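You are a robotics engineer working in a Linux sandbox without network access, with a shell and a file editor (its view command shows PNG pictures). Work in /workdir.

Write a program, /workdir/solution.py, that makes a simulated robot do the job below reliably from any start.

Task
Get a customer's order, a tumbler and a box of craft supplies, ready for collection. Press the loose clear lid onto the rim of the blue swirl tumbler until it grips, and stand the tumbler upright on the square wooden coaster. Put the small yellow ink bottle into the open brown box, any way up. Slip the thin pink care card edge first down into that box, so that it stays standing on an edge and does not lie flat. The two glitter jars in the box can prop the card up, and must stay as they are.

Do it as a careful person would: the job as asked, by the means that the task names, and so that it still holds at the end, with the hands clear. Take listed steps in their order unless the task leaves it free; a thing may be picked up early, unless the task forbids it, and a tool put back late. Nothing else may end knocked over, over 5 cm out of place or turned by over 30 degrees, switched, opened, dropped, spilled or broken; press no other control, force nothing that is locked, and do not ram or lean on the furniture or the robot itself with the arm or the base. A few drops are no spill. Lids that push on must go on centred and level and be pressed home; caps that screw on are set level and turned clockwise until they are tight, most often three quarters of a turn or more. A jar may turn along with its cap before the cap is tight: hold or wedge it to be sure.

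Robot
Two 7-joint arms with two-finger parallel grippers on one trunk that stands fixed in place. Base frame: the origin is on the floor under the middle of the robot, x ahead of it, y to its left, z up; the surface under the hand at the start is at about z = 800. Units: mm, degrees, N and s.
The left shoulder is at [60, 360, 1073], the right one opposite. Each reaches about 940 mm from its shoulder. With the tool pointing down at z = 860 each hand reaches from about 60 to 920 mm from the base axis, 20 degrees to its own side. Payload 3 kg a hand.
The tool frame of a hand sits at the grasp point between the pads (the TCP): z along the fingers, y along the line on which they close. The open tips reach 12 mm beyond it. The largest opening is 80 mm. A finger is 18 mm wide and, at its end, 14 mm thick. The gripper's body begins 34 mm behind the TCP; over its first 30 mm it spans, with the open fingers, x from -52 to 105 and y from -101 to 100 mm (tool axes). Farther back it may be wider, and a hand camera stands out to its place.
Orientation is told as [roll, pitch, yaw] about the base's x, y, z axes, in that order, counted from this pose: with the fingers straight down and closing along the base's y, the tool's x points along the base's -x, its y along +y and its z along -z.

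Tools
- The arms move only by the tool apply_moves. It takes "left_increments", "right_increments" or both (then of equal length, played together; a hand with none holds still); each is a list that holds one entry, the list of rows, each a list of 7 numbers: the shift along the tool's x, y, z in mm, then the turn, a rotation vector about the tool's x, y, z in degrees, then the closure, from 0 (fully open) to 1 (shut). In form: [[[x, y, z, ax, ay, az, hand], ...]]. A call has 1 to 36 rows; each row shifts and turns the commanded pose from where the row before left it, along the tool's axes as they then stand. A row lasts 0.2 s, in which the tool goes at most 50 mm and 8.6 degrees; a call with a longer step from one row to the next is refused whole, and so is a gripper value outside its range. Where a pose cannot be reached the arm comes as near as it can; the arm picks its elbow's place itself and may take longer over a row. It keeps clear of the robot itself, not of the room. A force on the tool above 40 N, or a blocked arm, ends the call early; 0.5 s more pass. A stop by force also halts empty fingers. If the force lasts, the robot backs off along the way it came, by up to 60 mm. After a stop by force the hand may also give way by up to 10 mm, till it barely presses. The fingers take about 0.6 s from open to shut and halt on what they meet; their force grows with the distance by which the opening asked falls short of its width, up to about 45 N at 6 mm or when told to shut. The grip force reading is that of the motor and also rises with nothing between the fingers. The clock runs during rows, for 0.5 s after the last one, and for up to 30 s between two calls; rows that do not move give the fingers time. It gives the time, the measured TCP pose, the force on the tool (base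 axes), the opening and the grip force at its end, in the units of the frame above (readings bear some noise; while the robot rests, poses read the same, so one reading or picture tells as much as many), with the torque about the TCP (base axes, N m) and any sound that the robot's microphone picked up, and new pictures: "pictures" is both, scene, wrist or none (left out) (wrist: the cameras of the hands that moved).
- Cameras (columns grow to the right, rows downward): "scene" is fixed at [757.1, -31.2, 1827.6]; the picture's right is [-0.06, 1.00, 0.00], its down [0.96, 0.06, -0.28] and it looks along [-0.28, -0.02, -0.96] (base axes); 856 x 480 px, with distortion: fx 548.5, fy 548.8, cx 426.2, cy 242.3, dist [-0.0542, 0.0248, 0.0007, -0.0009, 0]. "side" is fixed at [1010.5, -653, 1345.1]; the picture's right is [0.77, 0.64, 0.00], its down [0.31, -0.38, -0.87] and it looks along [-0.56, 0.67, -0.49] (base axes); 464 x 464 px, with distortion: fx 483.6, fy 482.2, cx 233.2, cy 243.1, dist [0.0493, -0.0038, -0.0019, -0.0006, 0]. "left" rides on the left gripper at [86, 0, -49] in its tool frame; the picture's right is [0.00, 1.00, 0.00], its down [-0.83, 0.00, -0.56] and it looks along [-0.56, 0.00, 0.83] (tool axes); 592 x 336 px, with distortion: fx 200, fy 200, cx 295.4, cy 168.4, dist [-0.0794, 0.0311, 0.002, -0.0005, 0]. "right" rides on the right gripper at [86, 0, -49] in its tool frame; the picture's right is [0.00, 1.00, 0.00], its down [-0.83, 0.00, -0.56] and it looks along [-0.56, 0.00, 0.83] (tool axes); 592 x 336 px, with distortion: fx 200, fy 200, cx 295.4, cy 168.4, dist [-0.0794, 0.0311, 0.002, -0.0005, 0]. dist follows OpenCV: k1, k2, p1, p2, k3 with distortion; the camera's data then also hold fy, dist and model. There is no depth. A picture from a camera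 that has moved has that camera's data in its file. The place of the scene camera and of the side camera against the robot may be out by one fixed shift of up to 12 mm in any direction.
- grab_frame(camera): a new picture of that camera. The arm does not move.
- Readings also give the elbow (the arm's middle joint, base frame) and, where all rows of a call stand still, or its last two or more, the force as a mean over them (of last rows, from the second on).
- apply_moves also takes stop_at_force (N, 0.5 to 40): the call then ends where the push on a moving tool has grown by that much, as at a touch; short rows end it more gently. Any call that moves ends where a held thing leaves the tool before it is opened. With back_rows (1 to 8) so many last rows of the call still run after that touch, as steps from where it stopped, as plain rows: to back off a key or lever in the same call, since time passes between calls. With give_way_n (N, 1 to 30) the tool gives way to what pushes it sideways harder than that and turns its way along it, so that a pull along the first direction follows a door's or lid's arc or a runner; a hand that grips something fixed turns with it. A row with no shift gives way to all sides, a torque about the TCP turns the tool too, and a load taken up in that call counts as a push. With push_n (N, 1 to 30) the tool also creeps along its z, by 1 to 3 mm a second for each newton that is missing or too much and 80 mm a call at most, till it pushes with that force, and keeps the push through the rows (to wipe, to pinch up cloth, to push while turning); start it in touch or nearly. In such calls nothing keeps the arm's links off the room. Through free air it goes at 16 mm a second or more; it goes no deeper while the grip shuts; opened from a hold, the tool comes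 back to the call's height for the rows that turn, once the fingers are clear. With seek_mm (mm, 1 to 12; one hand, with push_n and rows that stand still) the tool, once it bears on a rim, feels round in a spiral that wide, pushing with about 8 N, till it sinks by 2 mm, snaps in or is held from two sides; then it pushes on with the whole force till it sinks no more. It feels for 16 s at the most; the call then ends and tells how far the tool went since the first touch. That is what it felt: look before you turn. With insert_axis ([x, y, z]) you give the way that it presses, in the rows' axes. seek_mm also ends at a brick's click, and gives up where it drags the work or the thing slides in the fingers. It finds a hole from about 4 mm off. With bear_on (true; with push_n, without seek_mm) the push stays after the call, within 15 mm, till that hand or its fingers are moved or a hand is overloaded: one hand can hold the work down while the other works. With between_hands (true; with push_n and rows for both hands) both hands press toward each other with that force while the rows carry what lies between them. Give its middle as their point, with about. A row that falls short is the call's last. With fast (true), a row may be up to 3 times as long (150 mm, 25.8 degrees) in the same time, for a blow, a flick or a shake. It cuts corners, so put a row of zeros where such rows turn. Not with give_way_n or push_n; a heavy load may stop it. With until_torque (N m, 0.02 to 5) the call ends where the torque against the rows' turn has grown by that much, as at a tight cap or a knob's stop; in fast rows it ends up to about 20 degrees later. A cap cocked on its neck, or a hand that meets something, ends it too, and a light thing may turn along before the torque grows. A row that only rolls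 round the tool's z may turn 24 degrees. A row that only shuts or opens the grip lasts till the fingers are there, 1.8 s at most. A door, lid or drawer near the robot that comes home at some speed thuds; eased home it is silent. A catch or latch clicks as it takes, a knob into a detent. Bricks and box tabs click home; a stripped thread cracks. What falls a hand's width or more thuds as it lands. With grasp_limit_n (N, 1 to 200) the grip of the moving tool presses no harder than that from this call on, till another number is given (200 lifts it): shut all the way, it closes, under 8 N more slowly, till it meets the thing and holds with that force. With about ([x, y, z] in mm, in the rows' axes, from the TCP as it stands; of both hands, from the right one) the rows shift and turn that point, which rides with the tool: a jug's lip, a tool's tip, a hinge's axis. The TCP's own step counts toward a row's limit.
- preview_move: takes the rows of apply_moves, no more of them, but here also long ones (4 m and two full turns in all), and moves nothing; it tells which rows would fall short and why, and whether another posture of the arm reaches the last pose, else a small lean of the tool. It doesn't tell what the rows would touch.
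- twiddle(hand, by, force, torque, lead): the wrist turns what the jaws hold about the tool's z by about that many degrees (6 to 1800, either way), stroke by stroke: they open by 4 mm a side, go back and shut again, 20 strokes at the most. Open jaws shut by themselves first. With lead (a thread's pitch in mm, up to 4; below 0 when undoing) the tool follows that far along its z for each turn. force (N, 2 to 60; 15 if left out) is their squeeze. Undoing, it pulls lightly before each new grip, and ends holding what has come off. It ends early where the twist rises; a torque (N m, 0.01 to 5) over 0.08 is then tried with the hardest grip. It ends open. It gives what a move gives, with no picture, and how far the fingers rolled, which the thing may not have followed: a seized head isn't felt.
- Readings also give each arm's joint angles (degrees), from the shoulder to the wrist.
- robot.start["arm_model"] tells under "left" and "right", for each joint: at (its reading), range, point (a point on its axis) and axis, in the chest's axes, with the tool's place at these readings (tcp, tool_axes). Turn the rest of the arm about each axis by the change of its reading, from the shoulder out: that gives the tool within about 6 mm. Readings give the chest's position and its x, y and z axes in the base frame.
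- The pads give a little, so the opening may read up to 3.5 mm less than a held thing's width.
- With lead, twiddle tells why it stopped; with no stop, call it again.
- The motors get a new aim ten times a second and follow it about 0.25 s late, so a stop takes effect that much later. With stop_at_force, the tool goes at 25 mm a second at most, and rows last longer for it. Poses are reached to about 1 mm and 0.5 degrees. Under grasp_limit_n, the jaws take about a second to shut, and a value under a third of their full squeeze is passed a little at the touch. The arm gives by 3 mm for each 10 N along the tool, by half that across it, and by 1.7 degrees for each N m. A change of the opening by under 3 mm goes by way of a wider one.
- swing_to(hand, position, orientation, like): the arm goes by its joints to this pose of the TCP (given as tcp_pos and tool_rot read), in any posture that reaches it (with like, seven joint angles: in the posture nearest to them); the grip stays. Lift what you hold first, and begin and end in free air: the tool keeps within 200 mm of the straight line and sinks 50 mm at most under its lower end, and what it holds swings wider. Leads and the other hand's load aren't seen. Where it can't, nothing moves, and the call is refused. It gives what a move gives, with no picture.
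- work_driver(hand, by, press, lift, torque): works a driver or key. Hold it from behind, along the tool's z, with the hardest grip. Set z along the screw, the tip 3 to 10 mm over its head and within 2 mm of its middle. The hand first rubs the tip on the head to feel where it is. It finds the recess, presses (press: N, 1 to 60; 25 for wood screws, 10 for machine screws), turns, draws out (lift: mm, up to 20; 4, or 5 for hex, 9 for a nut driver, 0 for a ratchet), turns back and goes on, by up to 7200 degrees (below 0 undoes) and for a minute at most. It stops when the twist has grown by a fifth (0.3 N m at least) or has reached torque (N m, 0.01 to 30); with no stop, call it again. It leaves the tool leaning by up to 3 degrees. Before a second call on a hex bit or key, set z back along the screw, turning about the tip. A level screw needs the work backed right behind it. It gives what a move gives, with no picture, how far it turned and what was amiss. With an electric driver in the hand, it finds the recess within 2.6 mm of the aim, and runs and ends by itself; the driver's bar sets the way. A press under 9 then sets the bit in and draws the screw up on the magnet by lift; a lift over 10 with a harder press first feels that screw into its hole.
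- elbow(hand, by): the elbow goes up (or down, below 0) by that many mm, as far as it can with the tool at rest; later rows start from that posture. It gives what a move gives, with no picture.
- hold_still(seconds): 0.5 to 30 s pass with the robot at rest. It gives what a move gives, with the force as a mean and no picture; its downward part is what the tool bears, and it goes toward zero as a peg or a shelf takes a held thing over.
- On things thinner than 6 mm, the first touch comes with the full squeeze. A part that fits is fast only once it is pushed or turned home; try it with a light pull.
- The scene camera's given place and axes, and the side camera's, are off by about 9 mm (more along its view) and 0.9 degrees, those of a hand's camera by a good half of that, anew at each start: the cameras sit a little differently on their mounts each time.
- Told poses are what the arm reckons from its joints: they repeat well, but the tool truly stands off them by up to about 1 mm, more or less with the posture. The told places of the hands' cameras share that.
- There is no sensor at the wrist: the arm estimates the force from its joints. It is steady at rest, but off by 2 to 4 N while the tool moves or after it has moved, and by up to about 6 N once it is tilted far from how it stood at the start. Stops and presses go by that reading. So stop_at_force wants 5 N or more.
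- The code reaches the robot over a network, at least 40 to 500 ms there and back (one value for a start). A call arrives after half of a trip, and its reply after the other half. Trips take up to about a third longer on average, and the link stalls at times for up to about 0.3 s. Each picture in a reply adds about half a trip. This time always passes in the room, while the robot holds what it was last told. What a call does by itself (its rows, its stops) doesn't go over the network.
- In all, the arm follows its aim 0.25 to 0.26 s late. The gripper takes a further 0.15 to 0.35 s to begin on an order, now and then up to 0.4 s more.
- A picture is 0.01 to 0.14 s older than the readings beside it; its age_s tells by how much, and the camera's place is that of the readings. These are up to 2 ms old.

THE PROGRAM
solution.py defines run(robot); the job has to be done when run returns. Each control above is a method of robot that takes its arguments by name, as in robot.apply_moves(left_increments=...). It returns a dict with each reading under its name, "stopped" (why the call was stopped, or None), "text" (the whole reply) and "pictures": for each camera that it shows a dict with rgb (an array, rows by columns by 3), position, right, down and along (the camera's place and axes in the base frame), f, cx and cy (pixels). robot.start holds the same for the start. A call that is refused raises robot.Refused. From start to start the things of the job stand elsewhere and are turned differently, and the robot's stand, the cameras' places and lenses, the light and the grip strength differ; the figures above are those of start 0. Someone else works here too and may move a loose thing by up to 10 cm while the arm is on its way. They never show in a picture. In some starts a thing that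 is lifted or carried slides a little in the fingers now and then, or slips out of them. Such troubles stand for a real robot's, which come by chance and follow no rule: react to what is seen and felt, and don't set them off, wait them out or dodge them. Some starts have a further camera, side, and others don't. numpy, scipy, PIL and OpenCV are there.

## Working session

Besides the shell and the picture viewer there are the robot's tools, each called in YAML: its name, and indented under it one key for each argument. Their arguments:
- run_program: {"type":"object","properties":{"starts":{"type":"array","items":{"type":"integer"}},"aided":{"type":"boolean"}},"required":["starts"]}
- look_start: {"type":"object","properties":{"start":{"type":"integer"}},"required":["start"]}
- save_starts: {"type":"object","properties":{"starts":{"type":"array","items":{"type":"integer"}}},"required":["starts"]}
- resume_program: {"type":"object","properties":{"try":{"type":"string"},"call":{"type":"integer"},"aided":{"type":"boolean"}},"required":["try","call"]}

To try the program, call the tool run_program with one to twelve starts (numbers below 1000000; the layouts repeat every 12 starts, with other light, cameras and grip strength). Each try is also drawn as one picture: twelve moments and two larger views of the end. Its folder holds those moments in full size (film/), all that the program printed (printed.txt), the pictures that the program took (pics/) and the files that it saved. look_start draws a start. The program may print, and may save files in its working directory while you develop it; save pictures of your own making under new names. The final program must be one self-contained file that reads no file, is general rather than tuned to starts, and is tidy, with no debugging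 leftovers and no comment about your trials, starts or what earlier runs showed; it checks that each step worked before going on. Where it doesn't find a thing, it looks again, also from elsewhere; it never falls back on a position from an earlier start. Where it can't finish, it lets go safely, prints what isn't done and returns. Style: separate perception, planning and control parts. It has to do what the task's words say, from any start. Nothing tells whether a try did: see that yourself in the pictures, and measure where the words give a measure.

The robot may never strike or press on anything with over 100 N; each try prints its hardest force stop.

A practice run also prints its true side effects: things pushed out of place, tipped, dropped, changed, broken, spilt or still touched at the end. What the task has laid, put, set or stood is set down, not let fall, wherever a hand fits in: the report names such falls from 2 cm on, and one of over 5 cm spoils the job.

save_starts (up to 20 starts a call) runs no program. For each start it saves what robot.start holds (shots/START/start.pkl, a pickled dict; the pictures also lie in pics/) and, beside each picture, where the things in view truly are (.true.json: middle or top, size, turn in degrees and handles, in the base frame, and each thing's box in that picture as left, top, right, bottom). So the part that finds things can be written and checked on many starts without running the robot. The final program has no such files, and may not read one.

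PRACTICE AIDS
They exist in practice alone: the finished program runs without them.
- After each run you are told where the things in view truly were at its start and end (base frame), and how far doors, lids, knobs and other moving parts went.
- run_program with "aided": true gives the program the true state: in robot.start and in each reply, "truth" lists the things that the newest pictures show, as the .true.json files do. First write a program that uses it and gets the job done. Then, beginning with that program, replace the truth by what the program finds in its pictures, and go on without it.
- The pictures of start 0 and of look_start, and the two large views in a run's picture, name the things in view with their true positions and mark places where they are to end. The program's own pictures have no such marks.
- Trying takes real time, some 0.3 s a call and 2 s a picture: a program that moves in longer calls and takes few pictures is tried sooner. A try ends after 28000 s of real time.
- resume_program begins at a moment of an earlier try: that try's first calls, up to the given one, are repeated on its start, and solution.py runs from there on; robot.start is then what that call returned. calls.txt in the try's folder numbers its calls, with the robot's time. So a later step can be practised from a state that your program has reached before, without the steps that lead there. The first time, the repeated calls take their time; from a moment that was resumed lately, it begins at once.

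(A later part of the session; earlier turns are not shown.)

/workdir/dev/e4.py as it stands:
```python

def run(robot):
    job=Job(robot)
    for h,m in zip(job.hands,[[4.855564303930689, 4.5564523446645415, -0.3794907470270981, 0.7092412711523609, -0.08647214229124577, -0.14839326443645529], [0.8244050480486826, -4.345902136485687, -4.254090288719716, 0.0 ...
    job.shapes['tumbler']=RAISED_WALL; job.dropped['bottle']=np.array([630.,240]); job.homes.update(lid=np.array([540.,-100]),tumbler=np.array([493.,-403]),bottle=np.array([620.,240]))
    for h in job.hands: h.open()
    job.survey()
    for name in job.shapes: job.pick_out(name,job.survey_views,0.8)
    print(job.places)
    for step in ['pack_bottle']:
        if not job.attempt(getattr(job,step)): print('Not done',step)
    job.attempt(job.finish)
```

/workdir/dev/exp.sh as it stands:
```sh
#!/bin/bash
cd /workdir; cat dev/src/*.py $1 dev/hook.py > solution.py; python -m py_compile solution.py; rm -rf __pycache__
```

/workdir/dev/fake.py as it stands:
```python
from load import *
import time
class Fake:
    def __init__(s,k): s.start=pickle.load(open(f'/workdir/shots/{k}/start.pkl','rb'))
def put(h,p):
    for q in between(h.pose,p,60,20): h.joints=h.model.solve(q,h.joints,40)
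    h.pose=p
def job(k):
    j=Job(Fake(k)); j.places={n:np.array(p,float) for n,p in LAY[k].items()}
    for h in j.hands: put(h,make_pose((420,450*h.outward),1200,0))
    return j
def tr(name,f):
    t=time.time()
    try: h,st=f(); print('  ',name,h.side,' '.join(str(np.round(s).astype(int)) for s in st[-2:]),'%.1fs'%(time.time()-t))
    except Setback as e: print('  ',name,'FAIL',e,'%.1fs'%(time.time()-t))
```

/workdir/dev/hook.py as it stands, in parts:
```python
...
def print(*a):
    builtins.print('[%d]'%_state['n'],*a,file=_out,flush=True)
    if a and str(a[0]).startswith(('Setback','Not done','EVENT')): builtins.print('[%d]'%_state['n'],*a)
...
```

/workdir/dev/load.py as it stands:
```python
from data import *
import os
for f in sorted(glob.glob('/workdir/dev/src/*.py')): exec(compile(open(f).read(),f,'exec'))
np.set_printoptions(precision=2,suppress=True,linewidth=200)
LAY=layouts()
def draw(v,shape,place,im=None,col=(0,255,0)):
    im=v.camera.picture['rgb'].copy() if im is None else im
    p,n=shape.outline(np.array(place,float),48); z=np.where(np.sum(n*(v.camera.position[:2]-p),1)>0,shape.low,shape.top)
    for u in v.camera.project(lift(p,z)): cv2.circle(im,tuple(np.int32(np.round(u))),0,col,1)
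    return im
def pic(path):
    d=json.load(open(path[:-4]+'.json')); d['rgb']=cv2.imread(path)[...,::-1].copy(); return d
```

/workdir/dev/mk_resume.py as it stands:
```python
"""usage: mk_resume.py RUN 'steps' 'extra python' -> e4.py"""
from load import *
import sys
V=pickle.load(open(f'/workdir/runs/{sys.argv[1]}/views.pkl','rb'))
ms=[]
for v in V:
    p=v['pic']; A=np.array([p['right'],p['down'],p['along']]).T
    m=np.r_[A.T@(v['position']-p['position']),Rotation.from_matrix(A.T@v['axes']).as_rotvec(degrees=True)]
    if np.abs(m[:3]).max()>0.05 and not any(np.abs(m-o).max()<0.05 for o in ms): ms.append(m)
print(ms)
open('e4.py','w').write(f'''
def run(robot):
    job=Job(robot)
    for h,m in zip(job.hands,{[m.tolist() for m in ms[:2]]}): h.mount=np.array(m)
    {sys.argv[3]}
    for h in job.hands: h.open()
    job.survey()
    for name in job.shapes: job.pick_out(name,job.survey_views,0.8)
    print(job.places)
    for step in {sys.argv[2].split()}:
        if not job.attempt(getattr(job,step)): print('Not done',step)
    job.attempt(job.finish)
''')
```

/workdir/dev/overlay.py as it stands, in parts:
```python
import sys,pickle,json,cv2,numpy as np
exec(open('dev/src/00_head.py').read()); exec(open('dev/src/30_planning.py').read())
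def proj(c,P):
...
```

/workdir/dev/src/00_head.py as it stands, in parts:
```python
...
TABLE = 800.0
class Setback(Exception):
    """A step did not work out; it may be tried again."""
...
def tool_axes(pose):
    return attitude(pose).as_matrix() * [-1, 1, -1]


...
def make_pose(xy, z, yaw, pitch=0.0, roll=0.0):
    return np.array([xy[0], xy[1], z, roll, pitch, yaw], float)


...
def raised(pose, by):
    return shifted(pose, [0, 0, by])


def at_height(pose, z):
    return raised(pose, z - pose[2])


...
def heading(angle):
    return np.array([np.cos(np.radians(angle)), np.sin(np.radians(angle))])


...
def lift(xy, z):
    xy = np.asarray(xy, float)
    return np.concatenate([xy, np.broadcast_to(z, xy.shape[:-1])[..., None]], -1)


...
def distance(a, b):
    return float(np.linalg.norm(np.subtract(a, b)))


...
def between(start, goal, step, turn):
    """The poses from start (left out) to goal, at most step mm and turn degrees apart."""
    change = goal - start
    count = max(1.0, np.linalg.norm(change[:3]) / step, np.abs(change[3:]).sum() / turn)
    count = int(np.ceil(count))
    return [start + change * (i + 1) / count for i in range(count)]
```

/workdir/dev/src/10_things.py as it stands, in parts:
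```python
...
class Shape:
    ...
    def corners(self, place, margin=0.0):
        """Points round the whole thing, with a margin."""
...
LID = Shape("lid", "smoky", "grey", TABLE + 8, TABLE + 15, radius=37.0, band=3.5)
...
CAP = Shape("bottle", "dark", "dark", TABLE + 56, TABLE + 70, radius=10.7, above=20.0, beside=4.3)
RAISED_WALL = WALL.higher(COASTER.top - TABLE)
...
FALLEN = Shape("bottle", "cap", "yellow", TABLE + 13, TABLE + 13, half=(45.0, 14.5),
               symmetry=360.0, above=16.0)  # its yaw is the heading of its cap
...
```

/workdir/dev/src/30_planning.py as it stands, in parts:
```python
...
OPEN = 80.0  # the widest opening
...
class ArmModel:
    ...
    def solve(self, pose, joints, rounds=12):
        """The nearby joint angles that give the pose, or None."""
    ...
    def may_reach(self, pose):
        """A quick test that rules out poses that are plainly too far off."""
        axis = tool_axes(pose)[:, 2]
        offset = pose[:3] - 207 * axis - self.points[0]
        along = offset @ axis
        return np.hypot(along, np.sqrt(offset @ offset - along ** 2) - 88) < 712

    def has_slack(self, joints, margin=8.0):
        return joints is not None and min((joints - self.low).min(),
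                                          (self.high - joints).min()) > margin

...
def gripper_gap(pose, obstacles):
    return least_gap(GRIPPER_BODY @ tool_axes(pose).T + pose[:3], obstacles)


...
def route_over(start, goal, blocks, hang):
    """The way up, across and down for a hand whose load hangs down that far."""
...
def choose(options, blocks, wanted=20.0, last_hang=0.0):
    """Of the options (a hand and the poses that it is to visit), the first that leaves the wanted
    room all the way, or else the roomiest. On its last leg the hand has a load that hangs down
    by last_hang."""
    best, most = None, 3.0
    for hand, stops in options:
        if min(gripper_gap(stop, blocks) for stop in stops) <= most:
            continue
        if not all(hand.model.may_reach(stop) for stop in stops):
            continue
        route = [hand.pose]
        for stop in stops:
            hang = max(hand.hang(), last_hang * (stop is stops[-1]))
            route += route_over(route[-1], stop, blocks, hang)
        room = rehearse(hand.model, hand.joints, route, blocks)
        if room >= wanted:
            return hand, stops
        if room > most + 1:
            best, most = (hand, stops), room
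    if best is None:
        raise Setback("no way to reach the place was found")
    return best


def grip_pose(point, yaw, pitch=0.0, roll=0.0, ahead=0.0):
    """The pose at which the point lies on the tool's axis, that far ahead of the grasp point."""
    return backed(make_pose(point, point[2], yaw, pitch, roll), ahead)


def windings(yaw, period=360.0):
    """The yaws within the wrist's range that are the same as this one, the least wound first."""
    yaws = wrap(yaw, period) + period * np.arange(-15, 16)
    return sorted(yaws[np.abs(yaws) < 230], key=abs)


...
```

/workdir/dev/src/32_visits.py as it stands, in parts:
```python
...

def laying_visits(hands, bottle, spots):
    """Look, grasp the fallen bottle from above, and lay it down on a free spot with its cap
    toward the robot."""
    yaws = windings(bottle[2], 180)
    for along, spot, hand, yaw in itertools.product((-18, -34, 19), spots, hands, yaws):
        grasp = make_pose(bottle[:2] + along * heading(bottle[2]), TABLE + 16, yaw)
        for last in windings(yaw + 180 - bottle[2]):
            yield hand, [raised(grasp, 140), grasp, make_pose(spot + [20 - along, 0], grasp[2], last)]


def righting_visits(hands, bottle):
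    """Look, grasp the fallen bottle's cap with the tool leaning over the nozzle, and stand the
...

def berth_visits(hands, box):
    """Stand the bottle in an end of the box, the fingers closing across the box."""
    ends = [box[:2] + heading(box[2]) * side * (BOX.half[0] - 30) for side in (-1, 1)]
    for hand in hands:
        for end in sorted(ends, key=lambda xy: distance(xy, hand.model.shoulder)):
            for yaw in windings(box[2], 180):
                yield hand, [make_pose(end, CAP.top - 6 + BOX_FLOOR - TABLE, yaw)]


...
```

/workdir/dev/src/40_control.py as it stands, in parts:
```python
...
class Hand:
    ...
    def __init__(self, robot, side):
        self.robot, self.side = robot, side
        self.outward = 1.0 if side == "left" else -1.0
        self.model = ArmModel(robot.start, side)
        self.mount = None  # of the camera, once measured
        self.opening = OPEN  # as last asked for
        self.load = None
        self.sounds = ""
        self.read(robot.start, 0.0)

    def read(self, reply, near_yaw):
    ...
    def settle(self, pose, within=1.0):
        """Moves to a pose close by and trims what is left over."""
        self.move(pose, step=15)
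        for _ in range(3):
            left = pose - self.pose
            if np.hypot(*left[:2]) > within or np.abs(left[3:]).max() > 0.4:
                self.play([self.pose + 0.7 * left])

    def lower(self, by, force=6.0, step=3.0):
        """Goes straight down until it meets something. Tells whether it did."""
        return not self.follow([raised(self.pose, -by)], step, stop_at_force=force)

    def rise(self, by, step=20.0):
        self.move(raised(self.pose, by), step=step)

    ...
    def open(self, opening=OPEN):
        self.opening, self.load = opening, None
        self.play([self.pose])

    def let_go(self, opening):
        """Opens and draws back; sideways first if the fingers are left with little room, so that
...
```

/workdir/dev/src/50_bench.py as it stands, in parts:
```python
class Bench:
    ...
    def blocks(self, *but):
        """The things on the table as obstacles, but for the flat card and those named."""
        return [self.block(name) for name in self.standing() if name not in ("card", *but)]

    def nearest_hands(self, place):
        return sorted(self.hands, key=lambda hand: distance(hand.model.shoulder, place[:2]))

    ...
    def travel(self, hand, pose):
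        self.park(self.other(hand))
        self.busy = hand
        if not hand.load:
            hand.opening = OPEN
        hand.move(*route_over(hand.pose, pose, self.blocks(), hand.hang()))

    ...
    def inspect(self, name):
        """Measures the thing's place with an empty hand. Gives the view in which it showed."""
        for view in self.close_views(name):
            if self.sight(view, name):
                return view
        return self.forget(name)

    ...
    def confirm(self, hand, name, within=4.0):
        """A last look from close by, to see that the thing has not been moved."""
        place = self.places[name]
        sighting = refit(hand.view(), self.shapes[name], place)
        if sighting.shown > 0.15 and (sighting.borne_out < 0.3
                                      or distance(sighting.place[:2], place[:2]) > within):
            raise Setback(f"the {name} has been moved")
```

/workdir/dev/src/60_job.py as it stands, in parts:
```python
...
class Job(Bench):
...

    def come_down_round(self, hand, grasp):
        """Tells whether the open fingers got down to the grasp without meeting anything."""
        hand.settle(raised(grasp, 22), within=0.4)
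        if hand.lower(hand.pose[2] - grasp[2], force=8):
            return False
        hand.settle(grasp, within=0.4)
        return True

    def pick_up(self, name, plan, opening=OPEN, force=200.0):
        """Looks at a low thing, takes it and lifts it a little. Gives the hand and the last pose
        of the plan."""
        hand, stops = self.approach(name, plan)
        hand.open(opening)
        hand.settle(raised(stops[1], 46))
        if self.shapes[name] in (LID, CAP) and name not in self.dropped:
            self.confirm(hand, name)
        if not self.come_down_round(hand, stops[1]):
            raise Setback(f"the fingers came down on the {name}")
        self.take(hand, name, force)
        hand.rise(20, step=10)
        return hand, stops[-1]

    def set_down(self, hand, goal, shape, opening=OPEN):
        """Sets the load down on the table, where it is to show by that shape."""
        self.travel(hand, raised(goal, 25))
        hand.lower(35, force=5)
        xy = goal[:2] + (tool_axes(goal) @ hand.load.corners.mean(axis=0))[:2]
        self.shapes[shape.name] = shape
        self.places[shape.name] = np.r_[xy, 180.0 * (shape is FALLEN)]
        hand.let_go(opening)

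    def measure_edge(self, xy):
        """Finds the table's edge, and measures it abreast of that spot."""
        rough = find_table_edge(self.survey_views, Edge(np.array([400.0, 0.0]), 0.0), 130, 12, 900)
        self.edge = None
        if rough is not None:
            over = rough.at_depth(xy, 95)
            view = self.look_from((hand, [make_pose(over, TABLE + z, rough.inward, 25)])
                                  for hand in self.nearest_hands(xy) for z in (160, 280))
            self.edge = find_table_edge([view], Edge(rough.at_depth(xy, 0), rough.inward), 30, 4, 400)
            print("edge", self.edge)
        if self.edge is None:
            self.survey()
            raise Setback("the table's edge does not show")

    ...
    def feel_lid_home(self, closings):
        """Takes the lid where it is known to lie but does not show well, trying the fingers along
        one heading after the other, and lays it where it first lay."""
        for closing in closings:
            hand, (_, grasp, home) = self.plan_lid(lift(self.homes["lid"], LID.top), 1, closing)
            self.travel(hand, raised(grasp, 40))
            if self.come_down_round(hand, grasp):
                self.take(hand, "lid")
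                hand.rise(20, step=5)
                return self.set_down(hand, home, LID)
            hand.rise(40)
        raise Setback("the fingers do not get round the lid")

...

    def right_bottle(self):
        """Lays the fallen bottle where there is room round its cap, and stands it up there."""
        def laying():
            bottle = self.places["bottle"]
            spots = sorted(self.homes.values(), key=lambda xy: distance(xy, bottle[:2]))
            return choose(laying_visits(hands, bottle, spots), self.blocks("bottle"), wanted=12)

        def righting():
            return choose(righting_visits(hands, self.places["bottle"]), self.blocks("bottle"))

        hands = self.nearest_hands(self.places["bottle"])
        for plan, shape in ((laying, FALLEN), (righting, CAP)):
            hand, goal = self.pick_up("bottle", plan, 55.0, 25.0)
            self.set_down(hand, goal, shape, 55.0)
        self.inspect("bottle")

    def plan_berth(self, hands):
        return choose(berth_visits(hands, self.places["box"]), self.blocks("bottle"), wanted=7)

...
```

```bash
cd /workdir/dev && cat > t_right2.py <<'E'
from fake import *
def why(hand,stops,blocks):
    g=min(gripper_gap(s,blocks) for s in stops)
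    if g<3: return 'gap%.0f'%g
    route=[hand.pose]
    for s in stops: route+=route_over(route[-1],s,blocks,50)
    J=hand.joints
    for i,(a,b) in enumerate(zip(route,route[1:])):
        for p in between(a,b,60,20):
            J=hand.model.solve(p,J)
            if not hand.model.has_slack(J): return f'leg{i}/{len(route)-1} {None if J is None else J.round()} {p.round()}'
    return 'ok'
for k in (2,9):
    j=job(k); P=j.places
    homes={n:P[n][:2].copy() for n in ('lid','tumbler','bottle')}
    P.pop('lid'); P['tumbler']=P['coaster']*[1,1,0]; j.shapes['tumbler']=RAISED_WALL; j.shapes['bottle']=FALLEN
    print(k,homes,P['tumbler'])
    for n,h in homes.items():
        P['bottle']=np.r_[h+[20,0],180.]
        for hd,st in righting_visits(j.nearest_hands(h)[:1],P['bottle']):
            print(n,hd.side,st[1][5],st[2][5],why(hd,st,j.blocks('bottle')))
E
python t_right2.py
```

```text
2 {'lid': array([ 540., -100.]), 'tumbler': array([ 493., -403.]), 'bottle': array([620., 240.])} [ 544. -240.   -0.]
lid right -180.0 0.0 gap-1
lid right -180.0 30.0 gap-17
lid right -180.0 -30.0 gap-1
lid right 180.0 0.0 gap-1
lid right 180.0 30.0 gap-17
lid right 180.0 -30.0 gap-1
tumbler right -180.0 0.0 leg1/9 [-28. -26.  18. 136.   8.  69. 125.] [ 476. -413. 1123.    0.    0. -140.]
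tumbler right -180.0 30.0 leg1/9 [-28. -26.  18. 136.   8.  69. 125.] [ 476. -413. 1123.    0.    0. -140.]
tumbler right -180.0 -30.0 leg1/9 [-28. -26.  18. 136.   8.  69. 125.] [ 476. -413. 1123.    0.    0. -140.]
tumbler right 180.0 0.0 leg5/9 [ -38.   -2.   25.  169.  -20.  -28. -172.] [ 489. -403.  931.    0.   40.  180.]
tumbler right 180.0 30.0 leg5/9 [ -38.   -2.   25.  169.  -20.  -28. -172.] [ 489. -403.  931.    0.   40.  180.]
tumbler right 180.0 -30.0 leg5/9 [ -38.   -2.   25.  169.  -20.  -28. -172.] [ 489. -403.  931.    0.   40.  180.]
bottle left -180.0 0.0 leg5/9 [  65.   40.  -60.  139.  -39.  -30. -113.] [ 616.  240.  869.    0.   40. -180.]
bottle left -180.0 30.0 leg5/9 [  65.   40.  -60.  139.  -39.  -30. -113.] [ 616.  240.  869.    0.   40. -180.]
bottle left -180.0 -30.0 leg5/9 [  65.   40.  -60.  139.  -39.  -30. -113.] [ 616.  240.  869.    0.   40. -180.]
bottle left 180.0 0.0 leg1/9 [ -9.  -8.  14. 131.   2.  57. 124.] [ 553.  310. 1047.    0.    0.  120.]
bottle left 180.0 30.0 leg1/9 [ -9.  -8.  14. 131.   2.  57. 124.] [ 553.  310. 1047.    0.    0.  120.]
bottle left 180.0 -30.0 leg1/9 [ -9.  -8.  14. 131.   2.  57. 124.] [ 553.  310. 1047.    0.    0.  120.]
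9 {'lid': array([490., -50.]), 'tumbler': array([ 560., -326.]), 'bottle': array([570., 290.])} [ 478. -192.   -0.]
lid right -180.0 0.0 gap1
lid right -180.0 30.0 gap-23
lid right -180.0 -30.0 gap1
lid right 180.0 0.0 gap1
lid right 180.0 30.0 gap-23
lid right 180.0 -30.0 gap1
tumbler right -180.0 0.0 gap-7
tumbler right -180.0 30.0 gap-7
tumbler right -180.0 -30.0 gap-7
tumbler right 180.0 0.0 gap-7
tumbler right 180.0 30.0 gap-7
tumbler right 180.0 -30.0 gap-7
bottle left -180.0 0.0 leg5/9 [  -2.   22.    8.  132. -158.   15.  -19.] [ 566.  290.  818.    0.   40. -180.]
bottle left -180.0 30.0 leg5/9 [  -2.   22.    8.  132. -158.   15.  -19.] [ 566.  290.  818.    0.   40. -180.]
bottle left -180.0 -30.0 leg5/9 [  -2.   22.    8.  132. -158.   15.  -19.] [ 566.  290.  818.    0.   40. -180.]
bottle left 180.0 0.0 leg1/9 [-20. -14.  22. 137.   6.  56. 117.] [ 519.  343. 1047.    0.    0.  120.]
bottle left 180.0 30.0 leg1/9 [-20. -14.  22. 137.   6.  56. 117.] [ 519.  343. 1047.    0.    0.  120.]
bottle left 180.0 -30.0 leg1/9 [-20. -14.  22. 137.   6.  56. 117.] [ 519.  343. 1047.    0.    0.  120.]
```

```bash
cd /workdir/dev && cat > t_right3.py <<'E'
from fake import *
from multiprocessing import Pool
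def one(k):
    j=job(k); P=j.places
    homes={n:P[n][:2].copy() for n in ('lid','tumbler','bottle')}
    P.pop('lid'); P['tumbler']=P['coaster']*[1,1,0]; j.shapes['tumbler']=RAISED_WALL; j.shapes['bottle']=FALLEN
    out=[]
    for n,h in homes.items():
        s=''
        for hd in range(0,360,30):
            cap=h; c='-'
            def opts(hand):
                for yaw in windings(hd):
                    for last in sorted(range(-180,181,30),key=lambda a:abs(a-yaw)):
                        yield hand,[make_pose(cap,TABLE+160,yaw),grip_pose(lift(cap,TABLE+14),yaw,40,ahead=5),grip_pose(lift(cap,CAP.top-3),last,-45,ahead=5)]
            r=''
            for hand in j.hands:
                try: _,st=choose(opts(hand),j.blocks('bottle'),wanted=10); r+=hand.side[0]
                except Setback: pass
            s+={'':'-','r':'r','l':'l','rl':'B'}[r]
        out.append(f'{n[0]} {s}')
    return k,out
with Pool(6) as p:
    for r in p.imap(one,range(12)): print(r,flush=True)
E
nproc; time python t_right3.py
```

```text
2
(0, ['l ---rrBBll---', 't ----r-------', 'b llll---l----'])
(1, ['l ---rrBBlll--', 't -----rr-----', 'b llll---l----'])
(2, ['l -----l------', 't -----r--rrrr', 'b llll---l----'])
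(3, ['l ---rrBBll---', 't rrrrrr-----r', 'b llll-rrB----'])
(4, ['l ---rrrBlll--', 't ---------r--', 'b llll---l----'])
(5, ['l ---rrrBll---', 't ------------', 'b llll---l----'])
(6, ['l ---rrBBlll--', 't --rrrr---r--', 'b llll---l----'])
(7, ['l ---rrBBll---', 't -rrrrr------', 'b llll--ll----'])
(8, ['l ---rrBBlll--', 't rBrrrBBl-rrr', 'b llll---l----'])
(9, ['l ------------', 't r--------rrr', 'b llll---l----'])
(10, ['l ------------', 't r---rr---rrr', 'b llll---l----'])
(11, ['l ------------', 't ---------rrr', 'b llll---l----'])
real	0m20.631s
user	0m40.247s
sys	0m0.070s
```

```bash
cd /workdir/dev && python - <<'E'
p='src/32_visits.py'; s=open(p).read()
old=s[s.index('def laying_visits'):s.index('def berth_visits')]
new='''def laying_visits(hands, bottle, spot):
    """Look, grasp the fallen bottle from above, and lay it down on a free spot with its cap
    pointing ahead and outward, which suits the wrist."""
    aim = 45 * np.sign(spot[1])
    for along, hand, yaw in itertools.product((-18, -34, 19), hands, windings(bottle[2], 180)):
        grasp = make_pose(bottle[:2] + along * heading(bottle[2]), TABLE + 16, yaw)
        for last in windings(yaw + aim - bottle[2]):
            laid = make_pose(spot + along * heading(aim), grasp[2], last)
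            yield hand, [raised(grasp, 140), grasp, laid]


def righting_visits(hands, bottle):
    """Look, grasp the fallen bottle's cap with the tool leaning over the nozzle, and stand the
    bottle up by leaning the tool the other way."""
    cap = bottle[:2] + 21 * heading(bottle[2])
    for hand, yaw in itertools.product(hands, windings(bottle[2])):
        for last in sorted(windings(0.0, 30.0), key=lambda last: abs(last - yaw)):
            yield hand, [make_pose(cap, TABLE + 160, yaw),
                         grip_pose(lift(cap, TABLE + 14), yaw, 40, ahead=5),
                         grip_pose(lift(cap, CAP.top - 3), last, -45, ahead=5)]


'''
s=s.replace(old,new); open(p,'w').write(s)
p='src/60_job.py'; s=open(p).read()
old=s[s.index('    def right_bottle'):s.index('    def plan_berth')]
new='''    def right_bottle(self):
        """Lays the fallen bottle where it first stood, and stands it up there."""
        def laying():
            options = laying_visits(hands, self.places["bottle"], home)
            return choose(options, self.blocks("bottle"), wanted=12)

        def righting():
            return choose(righting_visits(hands, self.places["bottle"]), self.blocks("bottle"))

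        home = self.homes.setdefault("bottle", self.places["bottle"][:2])
        hands = self.nearest_hands(home)
        for plan, shape in ((laying, FALLEN), (righting, CAP)):
            hand, goal = self.pick_up("bottle", plan, 55.0, 25.0)
            self.set_down(hand, goal, shape, 55.0)
        self.inspect("bottle")

'''
s=s.replace(old,new)
old=s[s.index('    def set_down'):s.index('    def measure_edge')]
new='''    def set_down(self, hand, goal, shape, opening=OPEN):
        """Sets the load down on the table, where it is to show by that shape."""
        self.travel(hand, raised(goal, 25))
        hand.lower(35, force=5)
        xy = goal[:2] + (tool_axes(goal) @ hand.load.corners.mean(axis=0))[:2]
        yaw = self.places[shape.name][2] + goal[5] - hand.load.grasp[5]
        self.shapes[shape.name], self.places[shape.name] = shape, np.r_[xy, yaw]
        hand.let_go(opening)

'''
s=s.replace(old,new)
open(p,'w').write(s)
E
cat > t_right.py <<'E'
from fake import *
for k in range(12):
    j=job(k); P=j.places
    h=P['bottle'][:2].copy()
    P.pop('lid'); P['tumbler']=P['coaster']*[1,1,0]; j.shapes['tumbler']=RAISED_WALL; j.shapes['bottle']=FALLEN
    res={}
    for d in ((90,14),(170,40),(0,0),(-80,0),(50,100),(-40,-100),(-100,-150)):
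        for yaw in (0,60,120,180,240,300):
            P['bottle']=np.r_[h+d,yaw]
            try:
                hd,st=choose(laying_visits(j.nearest_hands(h),P['bottle'],h),j.blocks('bottle'),wanted=12); n=hd.side[0]
            except Setback: n='-'
            res[d]=res.get(d,'')+n
    P['bottle']=np.r_[h,45.]
    print(k,list(res.values()),flush=True)
    tr('right',lambda:choose(righting_visits(j.nearest_hands(h),P['bottle']),j.blocks('bottle')))
E
python t_right.py
```

```text
0 ['llllll', 'llllll', 'llllll', 'llllll', 'llllll', 'l-ll-l', 'llllll']
   right left [687 257 818   0  40  45] [682 257 871   0 -45 -30] 0.1s
1 ['llllll', 'llllll', 'llllll', 'llllll', 'llllll', 'l-ll-l', 'llllll']
   right left [587 307 818   0  40  45] [582 307 871   0 -45 -30] 0.1s
2 ['llllll', 'llllll', 'llllll', 'llllll', 'llllll', 'l-ll-l', 'llllll']
   right left [637 257 818   0  40  45] [633 258 871   0 -45 -60] 0.1s
3 ['llllll', 'llllll', 'llllll', 'llllll', 'llllll', 'l-ll-l', 'llllll']
   right left [637 207 818   0  40  45] [633 208 871   0 -45 -60] 0.1s
4 ['llllll', 'llllll', 'llllll', 'llllll', 'llllll', 'l-ll-l', 'llllll']
   right left [637 307 818   0  40  45] [632 307 871   0 -45 -30] 0.1s
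5 ['llllll', 'llllll', 'llllll', 'llllll', 'llllll', 'l-ll-l', 'llllll']
   right left [637 307 818   0  40  45] [632 307 871   0 -45 -30] 0.1s
6 ['llllll', 'llllll', 'llllll', 'llllll', 'llllll', 'l-ll-l', 'llllll']
   right left [637 257 818   0  40  45] [633 258 871   0 -45 -60] 0.1s
7 ['llllll', 'llllll', 'llllll', 'llllll', 'llllll', 'l-ll-l', 'llllll']
   right left [687 207 818   0  40  45] [682 207 871   0 -45 -30] 0.1s
8 ['llllll', 'llllll', 'llllll', 'llllll', 'llllll', 'l-ll-l', 'llllll']
   right left [637 257 818   0  40  45] [633 258 871   0 -45 -60] 0.1s
9 ['llllll', 'llllll', 'llllll', 'llllll', 'llllll', 'l-ll-l', 'llllll']
   right left [587 307 818   0  40  45] [582 307 871   0 -45 -30] 0.1s
10 ['llllll', 'llllll', 'llllll', 'llllll', 'llllll', 'l-ll-l', 'llllll']
   right left [637 307 818   0  40  45] [632 307 871   0 -45 -30] 0.1s
11 ['llllll', 'llllll', 'llllll', 'llllll', 'llllll', 'l-ll-l', 'llllll']
   right left [637 307 818   0  40  45] [632 307 871   0 -45 -30] 0.1s
```

```bash
cd /workdir/dev && python mk_resume.py 025_start50 'pack_bottle' "job.shapes['tumbler']=RAISED_WALL; job.places['tumbler']=np.array([540.,-241,0]); job.dropped['bottle']=np.array([630.,240]); job.homes.update(lid=np.array([540.,-100]),tumbler=np.array([493.,-403]),bottle=np.array([620.,240]))" && ./exp.sh dev/e4.py
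```

```text
[array([ 4.86,  4.56, -0.38,  0.71, -0.09, -0.15]), array([ 0.82, -4.35, -4.25,  0.08,  0.03, -0.04])]
```

resume_program:
  try: "025_start50"
  call: 127
  aided: true

```text
start 50: the program ran to its end; ended at 363 s after 88 calls; force stops 0; side effects: none; picture: runs/033_start50/film.png
truly, at the start (base frame, mm): blue swirl tumbler middle [493.0, -403.0, 908.0], turned 43.0 degrees; wooden coaster middle [544.0, -240.0, 806.0], turned -9.0 degrees; yellow ink bottle middle [620.0, 240.0, 843.0], turned 0.0 degrees; packing box middle [700.0, 0.0, 844.0], turned -90.0 degrees; care card middle [490.0, 187.0, 801.0], turned -97.0 degrees; gift carton top [700.0, 0.0, 804.0], turned -90.0 degrees; lid middle [700.0, 45.0, 887.0], turned -90.0 degrees; ink bottle cap middle [620.0, 240.0, 873.0], turned 0.0 degrees; lid middle [700.0, -45.0, 887.0], turned -90.0 degrees; glitter jar middle [700.0, 45.0, 847.0], turned -90.0 degrees; glitter jar middle [700.0, -45.0, 847.0], turned -90.0 degrees; turner switch middle [900.0, 304.0, 941.0], turned to -12.0 degrees (shut -12.0, open 12.0); drive socket middle [900.0, 253.0, 896.0], turned to 0.0 degrees (shut 0.0, open 360.0); ink bottle cap middle [761.0, -351.0, 873.0], turned -71.0 degrees; turner arm middle [900.0, 95.0, 896.0], turned 90.0 degrees; ink bottle cap middle [765.0, -296.0, 873.0], turned -86.0 degrees
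truly, at the end (base frame, mm): blue swirl tumbler middle [540.0, -241.0, 920.0], turned 42.0 degrees; wooden coaster middle [544.0, -240.0, 806.0], turned -9.0 degrees; yellow ink bottle middle [699.0, 92.0, 847.0], turned -132.0 degrees; packing box middle [700.0, 0.0, 844.0], turned -90.0 degrees; care card middle [490.0, 187.0, 801.0], turned -97.0 degrees; gift carton top [700.0, 0.0, 804.0], turned -90.0 degrees; tumbler lid middle [540.0, -241.0, 1028.0], turned -78.0 degrees
truly, parts that move: turner switch turns from -12 (shut) to 12 (open) degrees: -12 at the start, -12 to -12 on the way, -12 at the end; drive socket turns from 0 (shut) to 360 (open) degrees: 0 at the start, 0 to 0 on the way, 0 at the end
```

```bash
cd /workdir && cut -c1-150 runs/033_start50/trace.txt | sed 's/; the commanded pose.*//' | tail -n +6; cd dev; python mk_resume.py 026_start56 'pack_bottle pack_card' "job.shapes['tumbler']=RAISED_WALL; job.places['tumbler']=np.array([657.,-447,0]); job.dropped['bottle']=np.array([630.,240]); job.homes.update(bottle=np.array([620.,240]))" && ./exp.sh dev/e4.py
```

```text
[11]    at left [ 704.2    1.9 1047.7    0.1    0.3    0.6] [20. 38. 14. 67. -9. 76. 34.]
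[13]    see box brown 888.0 (array([700.2,  -1.1, -89.8]), 'q 1.00', 'err', array([ 0.2, -1.1]))
[14]    at left [711.  254.4 972.4  -0.1  -0.1  -0.1] [ 0. 25. 10. 99. -5. 56. 12.]
[16]    see bottle cap 813.0 (array([712.7, 253.4,  -3.8]), 'q 1.00', 'err', array([ 2.7, -0.6]))
[17]    at left [732.3 251.9 956.6  -0.1   0.   -3.9] [ 1. 30. 10. 94. -6. 57.  9.]
[19]    see bottle cap 813.0 (array([712.9, 253.3,  -3.7]), 'q 1.00', 'err', array([ 2.9, -0.7]))
[30]       true bottle [709. 255. 820. -91.  83.]  in left [23.3  1.  15.3] w 20.2
[31]       true bottle [617. 239. 827. -43.  83.]  in left [22.2  0.1 15.1] w 20.1
[31]    at left [632.9 254.5 842.    0.1   0.2  44.5] [  8.  26.   2. 120.  -2.  34.  56.]
[32]       true bottle [617. 238. 814. -46.  92.]  in left [22.7  0.6 11.7] w 20.1
[32]        apply_moves stopped: stopped in row 8 (left hand): the force on the tool changed by as much as was asked
[35]    at left [634.3 254.4 960.8  -0.1   0.   45.4] [  6.  14.   4. 118.  -1.  48.  57.]
[37]    see bottle cap 813.0 (array([619.6, 238.9,  44.8]), 'q 1.00', 'err', array([2.6, 1.9]))
[50]       true bottle [617. 237. 834. -46.  91.]  in left [18.2  0.2 20. ] w 20.6
[51]       true bottle [ 635.  258.  918. -129.    9.]  in left [18.3  0.9 20.8] w 20.4
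[52]       true bottle [ 634.  257.  868. -133.    6.]  in left [18.9  0.3 19.8] w 20.4
[52]    at left [633.3 257.3 895.4   0.3 -45.  -60.6] [ -45.   28.   53.  130.   64.   18. -120.]
[53]       true bottle [ 634.  257.  844. -133.    7.]  in left [19.   0.1 20.3] w 20.4
[53]        apply_moves stopped: stopped in row 10 (left hand): the force on the tool changed by as much as was asked
[54]       true bottle [ 633.  262.  843. -133.    0.]  in left [23.1  1.8 17.7] w 55.4
[56]    at left [ 633.3  257.4 1030.     0.     0.2    0.3] [-34.  12.  46. 114. -10.  58.  17.]
[58]    see bottle dark 870.0 (array([633.1, 261.2,   0. ]), 'q 1.00', 'err', array([ 0.1, -0.8]))
[59]    at left [632.9 261.  963.9   0.1   0.1 -89.8] [-44.  23.  57. 118. -24.  52. -64.]
[61]    see bottle dark 870.0 (array([633.6, 261.9,   0. ]), 'q 1.00', 'err', array([ 0.6, -0.1]))
[73]       true bottle [ 633.  262.  863. -133.    0.]  in left [-0.4 -0.4 21.3] w 21.3
[74]       true bottle [ 700.   93.  963. -133.    0.]  in left [-0.2  0.2 20.9] w 21.3
[74]    at left [699.8  93.1 983.9   0.    0.2 -89.9] [-15.  41.  50.  87. -33.  67. -49.]
[76]    refit box [0.7 1.  0.1] q 0.87 shown 0.48 borne 1.00 err [ 0.9 -0.1]
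[77]       true bottle [ 700.   93.  956. -132.    1.]  in left [-0.5  0.4 21.2] w 21.3
[78]       true bottle [ 700.   92.  847. -132.    1.]  in left [-0.7  0.2 21.4] w 21.1
[78]        apply_moves stopped: stopped in row 24 (left hand): the force on the tool changed by as much as was asked
[78] bottle height 0.39999999999997726
[84]    at right [ 700.4   -0.5 1048.8    0.1   -0.1    0.1] [21. 37. 12. 69. -8. 75. 33.]
[86]    see box brown 888.0 (array([699.4,   0.1, -89.9]), 'q 1.00', 'err', array([-0.6,  0.1]))
[88] END {'tumbler': array([ 540., -241.,  920.,   42.,    0.]), 'coaster': array([ 544., -240.,  806.,   -9.,    0.]), 'bottle': array([ 699.,   92.,
[array([ 0.59,  0.11, -7.06,  0.19,  0.4 , -0.02]), array([ 2.96,  4.72, -8.32,  0.68,  0.38,  0.54])]
```

resume_program:
  try: "026_start56"
  call: 265
  aided: true

```text
start 56: the program ran to its end; ended at 761 s after 191 calls; force stops 6, the hardest at 52 N; side effects: none; picture: runs/034_start56/film.png
truly, at the start (base frame, mm): blue swirl tumbler middle [522.0, -212.0, 908.0], turned 38.0 degrees; wooden coaster middle [657.0, -447.0, 806.0], turned -123.0 degrees; yellow ink bottle middle [620.0, 240.0, 843.0], turned 0.0 degrees; packing box middle [700.0, 0.0, 844.0], turned -90.0 degrees; care card middle [513.0, 231.0, 801.0], turned -47.0 degrees; gift carton top [700.0, 0.0, 804.0], turned -90.0 degrees; ink bottle cap middle [620.0, 240.0, 873.0], turned 0.0 degrees; lid middle [700.0, 45.0, 887.0], turned -90.0 degrees; ink bottle cap middle [761.0, -351.0, 873.0], turned -71.0 degrees; turner switch middle [900.0, 304.0, 941.0], turned to -12.0 degrees (shut -12.0, open 12.0); ink bottle cap middle [765.0, -296.0, 873.0], turned -86.0 degrees; ink bottle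 cap middle [761.0, -408.0, 873.0], turned -70.0 degrees; glitter jar middle [700.0, 45.0, 847.0], turned -90.0 degrees; ink bottle cap middle [763.0, -469.0, 873.0], turned -89.0 degrees; drive socket middle [900.0, 253.0, 896.0], turned to 0.0 degrees (shut 0.0, open 360.0); lid middle [700.0, -45.0, 887.0], turned -90.0 degrees
truly, at the end (base frame, mm): blue swirl tumbler middle [657.0, -446.0, 920.0], turned 37.0 degrees; wooden coaster middle [657.0, -447.0, 806.0], turned -123.0 degrees; yellow ink bottle middle [789.0, 278.0, 814.0], turned -130.0 degrees; packing box middle [700.0, 0.0, 844.0], turned -90.0 degrees; care card middle [676.0, 1.0, 866.0], turned -179.0 degrees; tumbler lid middle [657.0, -446.0, 1030.0], turned -132.0 degrees
truly, parts that move: turner switch turns from -12 (shut) to 12 (open) degrees: -12 at the start, -12 to -12 on the way, -12 at the end; drive socket turns from 0 (shut) to 360 (open) degrees: 0 at the start, 0 to 0 on the way, -0 at the end
[20] Setback: the left hand has met something.
[33] Setback: the left hand has met something.
[46] Setback: the left hand has met something.
[59] Setback: the left hand has met something.
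[72] Setback: the left hand has met something.
[85] Setback: the left hand has met something.
[85] Not done pack_bottle
```

```bash
cd /workdir && awk -F'[][]' '$2<=34' runs/034_start56/trace.txt | cut -c1-170 | sed 's/; the commanded pose.*//' | tail -n +5; ls runs/034_start56/film | head -20; python - <<'E'
import json,glob
seen={}
for f in glob.glob('/workdir/shots/8/pics/*.true.json'):
    for t in json.load(open(f))['things']:
        seen[(t['name'],tuple(t.get('centre',t.get('top',[0]))))]=t.get('size')
for k,v in seen.items(): print(k,v)
E
```

```text
[9] {'tumbler': array([ 657., -447.,    0.]), 'box': array([694.8,   6.8, -90.5]), 'bottle': array([788.6, 279.8, -44.9]), 'card': array([511. , 220. , 132.8])}
[10]    at left [ 696.1    7.8 1047.3    0.1   -0.1   -0.4] [ 13.  37.  23.  72. -14.  74.  36.]
[12]    see box brown 888.0 (array([701.8,   3. , -90.3]), 'q 1.00', 'err', array([1.8, 3. ]))
[13]    at left [788.4 279.8 973.4   0.1  -0.1  -0.1] [ -7.  40.  19.  76. -13.  66.  13.]
[15]    see bottle cap 813.0 (array([794.2, 279. , -45.2]), 'q 1.00', 'err', array([5.2, 1. ]))
[16]    at left [808.  265.6 956.6   0.    0.2 -45.1] [ -8.  47.  24.  68. -19.  69. -29.]
[18]    see bottle cap 813.0 (array([795.8, 276.7, -44.5]), 'q 1.00', 'err', array([ 6.8, -1.3]))
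[20]        apply_moves stopped: stopped in row 7 (left hand): the force on the tool passed its limit at 48 N (the readings are from after the stop)
[20] Setback: the left hand has met something.
[23]    at left [ 702.1    1.5 1047.7    0.1   -0.2   -0.2] [ 14.  38.  22.  68. -14.  75.  36.]
[25]    see box brown 888.0 (array([701.7,   3. , -90.3]), 'q 1.00', 'err', array([1.7, 3. ]))
[26]    at left [795.6 277.5 972.7   0.    0.    0.2] [ -6.  42.  18.  73. -13.  67.  13.]
[28]    see bottle cap 813.0 (array([793.3, 280.3, -45.7]), 'q 1.00', 'err', array([4.3, 2.3]))
[29]    at left [806.8 267.  956.2   0.1   0.2 -45.9] [-10.  47.  26.  68. -20.  69. -30.]
[31]    see bottle cap 813.0 (array([795.9, 276.5, -44.7]), 'q 1.00', 'err', array([ 6.9, -1.5]))
[33]        apply_moves stopped: stopped in row 7 (left hand): the force on the tool passed its limit at 50 N (the readings are from after the stop)
[33] Setback: the left hand has met something.
00_0s.png
01_40s.png
02_66s.png
03_105s.png
04_139s.png
05_201s.png
06_251s.png
07_350s.png
08_433s.png
09_570s.png
10_667s.png
11_761s.png
('blue swirl tumbler', (522.0, -212.0, 908.0)) [74.0, 74.0, 217.0]
('wooden coaster', (657.0, -447.0, 806.0)) [100.0, 100.0, 12.0]
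('yellow ink bottle', (620.0, 240.0, 843.0)) [29.0, 29.0, 86.0]
('packing box', (700.0, 0.0, 844.0)) [250.0, 100.0, 88.0]
('care card', (513.0, 231.0, 801.0)) [127.0, 76.0, 2.0]
('gift carton', (700.0, 0.0, 804.0)) [244.0, 94.0]
('lid', (700.0, 45.0, 887.0)) [38.0, 38.0, 13.0]
('ink bottle cap', (620.0, 240.0, 873.0)) [22.0, 21.0, 34.0]
('lid', (700.0, -45.0, 887.0)) [38.0, 38.0, 13.0]
('glitter jar', (700.0, 45.0, 847.0)) [44.0, 44.0, 86.0]
('ink bottle cap', (765.0, -296.0, 873.0)) [22.0, 21.0, 34.0]
('ink bottle cap', (761.0, -351.0, 873.0)) [22.0, 21.0, 34.0]
('glitter jar', (700.0, -45.0, 847.0)) [44.0, 44.0, 86.0]
('ink bottle cap', (761.0, -408.0, 873.0)) [22.0, 21.0, 34.0]
```

View /workdir/runs/034_start56/film.png

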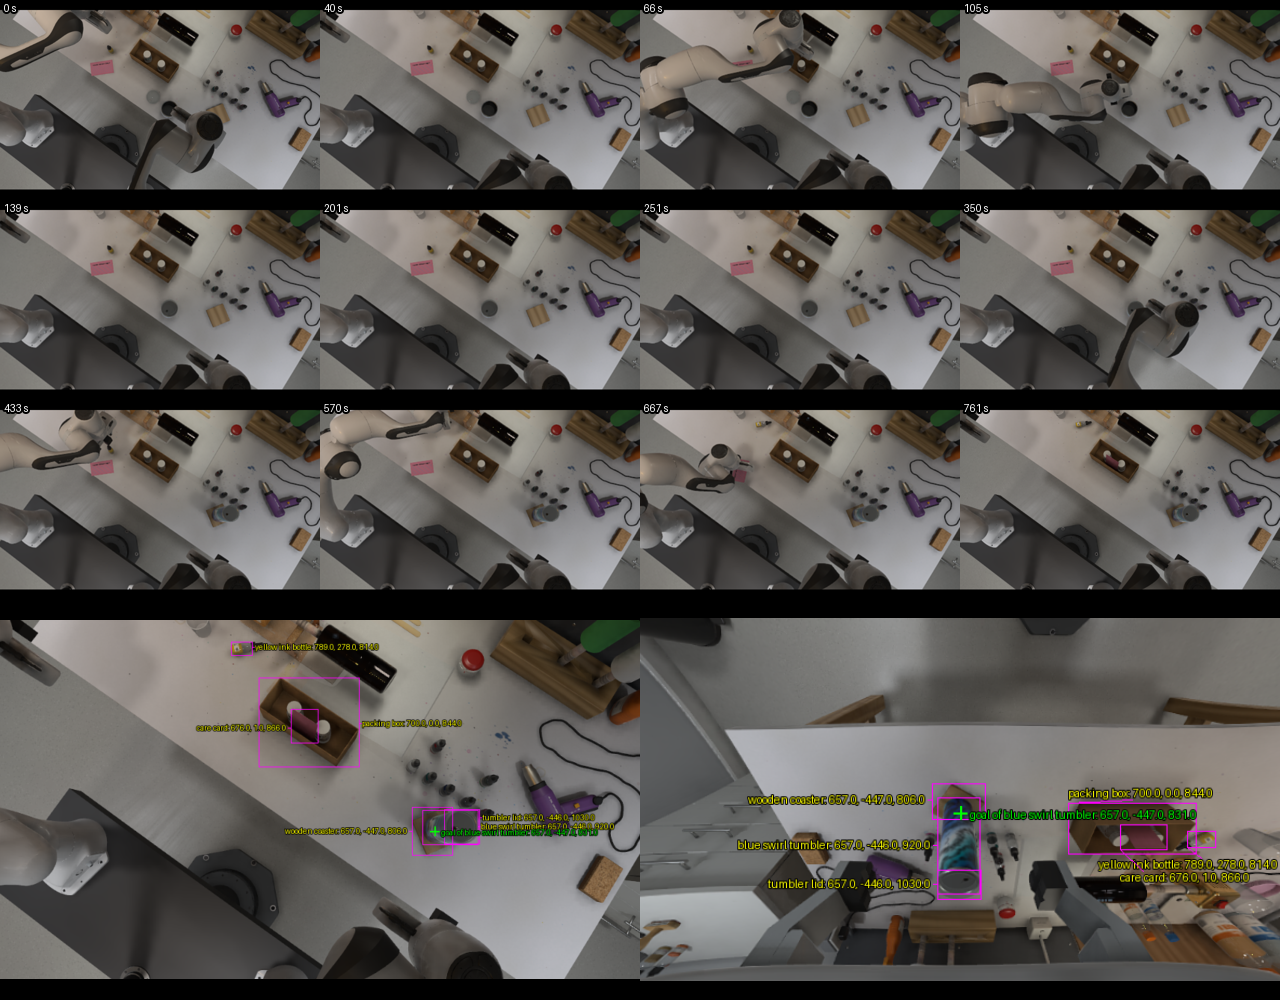

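```bash
cd /workdir/dev && python - <<'E'
p='src/32_visits.py'; s=open(p).read()
s=s.replace("laid = make_pose(spot + along * heading(aim), grasp[2], last)","laid = make_pose(spot + (along + 20) * heading(aim), grasp[2], last)")
open(p,'w').write(s)
p='src/30_planning.py'; s=open(p).read()
s=s.replace('''        if not all(hand.model.may_reach(stop) for stop in stops):
            continue
''','''        if not all(hand.model.may_reach(stop) for stop in stops):
            continue
        if any(distance(stop, end) < 12 for stop in stops for end in hand.dead_ends):
            continue
''')
open(p,'w').write(s)
p='src/40_control.py'; s=open(p).read()
s=s.replace('''        self.sounds = ""
''','''        self.sounds = ""
        self.dead_ends = []  # poses on the way down to which it has met something
''')
s=s.replace('''    def rise(self''','''    def come_down_to(self, grasp):
        """Tells whether the open fingers got down to the grasp without meeting anything."""
        for above in (22, 0):
            self.settle(at_height(grasp, self.pose[2]), within=0.4)
            if self.lower(self.pose[2] - grasp[2] - above, force=8, step=4):
                self.dead_ends.append(grasp)
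                return False
        self.settle(grasp, within=0.4)
        return True

    def rise(self''')
open(p,'w').write(s)
p='src/60_job.py'; s=open(p).read()
old=s[s.index('    def come_down_round'):s.index('    def pick_up')]
s=s.replace(old,'')
s=s.replace('''        hand.settle(raised(stops[1], 46))
        if self.shapes[name] in (LID, CAP) and name not in self.dropped:
            self.confirm(hand, name)
        if not self.come_down_round(hand, stops[1]):
            raise Setback(f"the fingers came down on the {name}")
''','''        if self.shapes[name] in (LID, CAP) and name not in self.dropped:
            hand.settle(raised(stops[1], 46))
            self.confirm(hand, name)
        if not hand.come_down_to(stops[1]):
            raise Setback(f"the hand met something on its way down to the {name}")
''')
s=s.replace("self.come_down_round(hand, grasp)","hand.come_down_to(grasp)")
open(p,'w').write(s)
E
sed -i "s/P\['bottle'\]=np.r_\[h,45.\]/P['bottle']=np.r_[h+14,45.]/" t_right.py; python t_right.py | grep -v "^[0-9]"; python - <<'E'
import re
s=open('/workdir/dev/e4.py').read()
s=s.replace('zip(job.hands,','zip(job.hands[::-1],').replace(", 'pack_card'","")
open('/workdir/dev/e4.py','w').write(s)
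E
grep -n "at \(left\|right\)\|see" ../runs/026_start56/trace.txt | head -3 | cut -c1-120;  grep -n "see.*err" ../runs/026_start56/trace.txt | sed -n 9,12p | cut -c1-120; ./exp.sh dev/e4.py
```

```text
   right left [701 271 818   0  40  45] [696 271 871   0 -45 -30] 0.1s
   right left [601 321 818   0  40  45] [596 321 871   0 -45 -30] 0.1s
   right left [651 271 818   0  40  45] [647 272 871   0 -45 -60] 0.1s
   right left [651 221 818   0  40  45] [647 222 871   0 -45 -60] 0.1s
   right left [651 321 818   0  40  45] [646 321 871   0 -45 -30] 0.1s
   right left [651 321 818   0  40  45] [646 321 871   0 -45 -30] 0.1s
   right left [651 271 818   0  40  45] [647 272 871   0 -45 -60] 0.1s
   right left [701 221 818   0  40  45] [696 221 871   0 -45 -30] 0.1s
   right left [651 271 818   0  40  45] [647 272 871   0 -45 -60] 0.1s
   right left [601 321 818   0  40  45] [596 321 871   0 -45 -30] 0.1s
   right left [651 321 818   0  40  45] [646 321 871   0 -45 -30] 0.1s
   right left [651 321 818   0  40  45] [646 321 871   0 -45 -30] 0.1s
1:[10]    at right [ 518.8 -228.6 1160.1   -0.1    0.1    0. ] [  2. -15.  12. 122.   3.  73.  13.]
2:[12]    see tumbler black 1017.0 (array([ 521.3, -216.7,    0. ]), 'q 0.98', 'err', array([-0.7, -4.7]))
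3:[13]    at right [ 522.  -217.  1060.9    0.1   -0.   -44.9] [ -2. -11.  18. 132.   4.  58.  59.]
18:[38]    see box brown 888.0 (array([699.8,   0.2,  90.2]), 'q 1.00', 'err', array([-0.2,  0.2]))
20:[43]    see lid smoky 815.0 (array([540.4, -99.5,  -0. ]), 'q 0.68', 'err', array([0.4, 0.5]))
22:[46]    see tumbler black 1017.0 (array([ 522.2, -211.3,    0. ]), 'q 0.98', 'err', array([0.2, 0.7]))
24:[52]    see tumbler black 1017.0 (array([ 522.8, -211.9,    0. ]), 'q 1.00', 'err', array([0.8, 0.1]))
```

resume_program:
  try: "026_start56"
  call: 265
  aided: true

```text
start 56: the program ran to its end; ended at 651 s after 103 calls; force stops 0; side effects: none; picture: runs/035_start56/film.png
truly, at the start (base frame, mm): blue swirl tumbler middle [522.0, -212.0, 908.0], turned 38.0 degrees; wooden coaster middle [657.0, -447.0, 806.0], turned -123.0 degrees; yellow ink bottle middle [620.0, 240.0, 843.0], turned 0.0 degrees; packing box middle [700.0, 0.0, 844.0], turned -90.0 degrees; care card middle [513.0, 231.0, 801.0], turned -47.0 degrees; gift carton top [700.0, 0.0, 804.0], turned -90.0 degrees; ink bottle cap middle [620.0, 240.0, 873.0], turned 0.0 degrees; lid middle [700.0, 45.0, 887.0], turned -90.0 degrees; ink bottle cap middle [761.0, -351.0, 873.0], turned -71.0 degrees; turner switch middle [900.0, 304.0, 941.0], turned to -12.0 degrees (shut -12.0, open 12.0); ink bottle cap middle [765.0, -296.0, 873.0], turned -86.0 degrees; ink bottle cap middle [761.0, -408.0, 873.0], turned -70.0 degrees; glitter jar middle [700.0, 45.0, 847.0], turned -90.0 degrees; ink bottle cap middle [763.0, -469.0, 873.0], turned -89.0 degrees; drive socket middle [900.0, 253.0, 896.0], turned to 0.0 degrees (shut 0.0, open 360.0); lid middle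 [700.0, -45.0, 887.0], turned -90.0 degrees
truly, at the end (base frame, mm): blue swirl tumbler middle [657.0, -446.0, 920.0], turned 37.0 degrees; wooden coaster middle [657.0, -447.0, 806.0], turned -123.0 degrees; yellow ink bottle middle [700.0, 94.0, 847.0], turned -167.0 degrees; packing box middle [700.0, 0.0, 844.0], turned -90.0 degrees; care card middle [513.0, 231.0, 801.0], turned -47.0 degrees; gift carton top [700.0, 0.0, 804.0], turned -90.0 degrees; tumbler lid middle [657.0, -446.0, 1030.0], turned -132.0 degrees
truly, parts that move: turner switch turns from -12 (shut) to 12 (open) degrees: -12 at the start, -12 to -12 on the way, -12 at the end; drive socket turns from 0 (shut) to 360 (open) degrees: 0 at the start, 0 to 0 on the way, 0 at the end
[21] Setback: the hand met something on its way down to the bottle.
```

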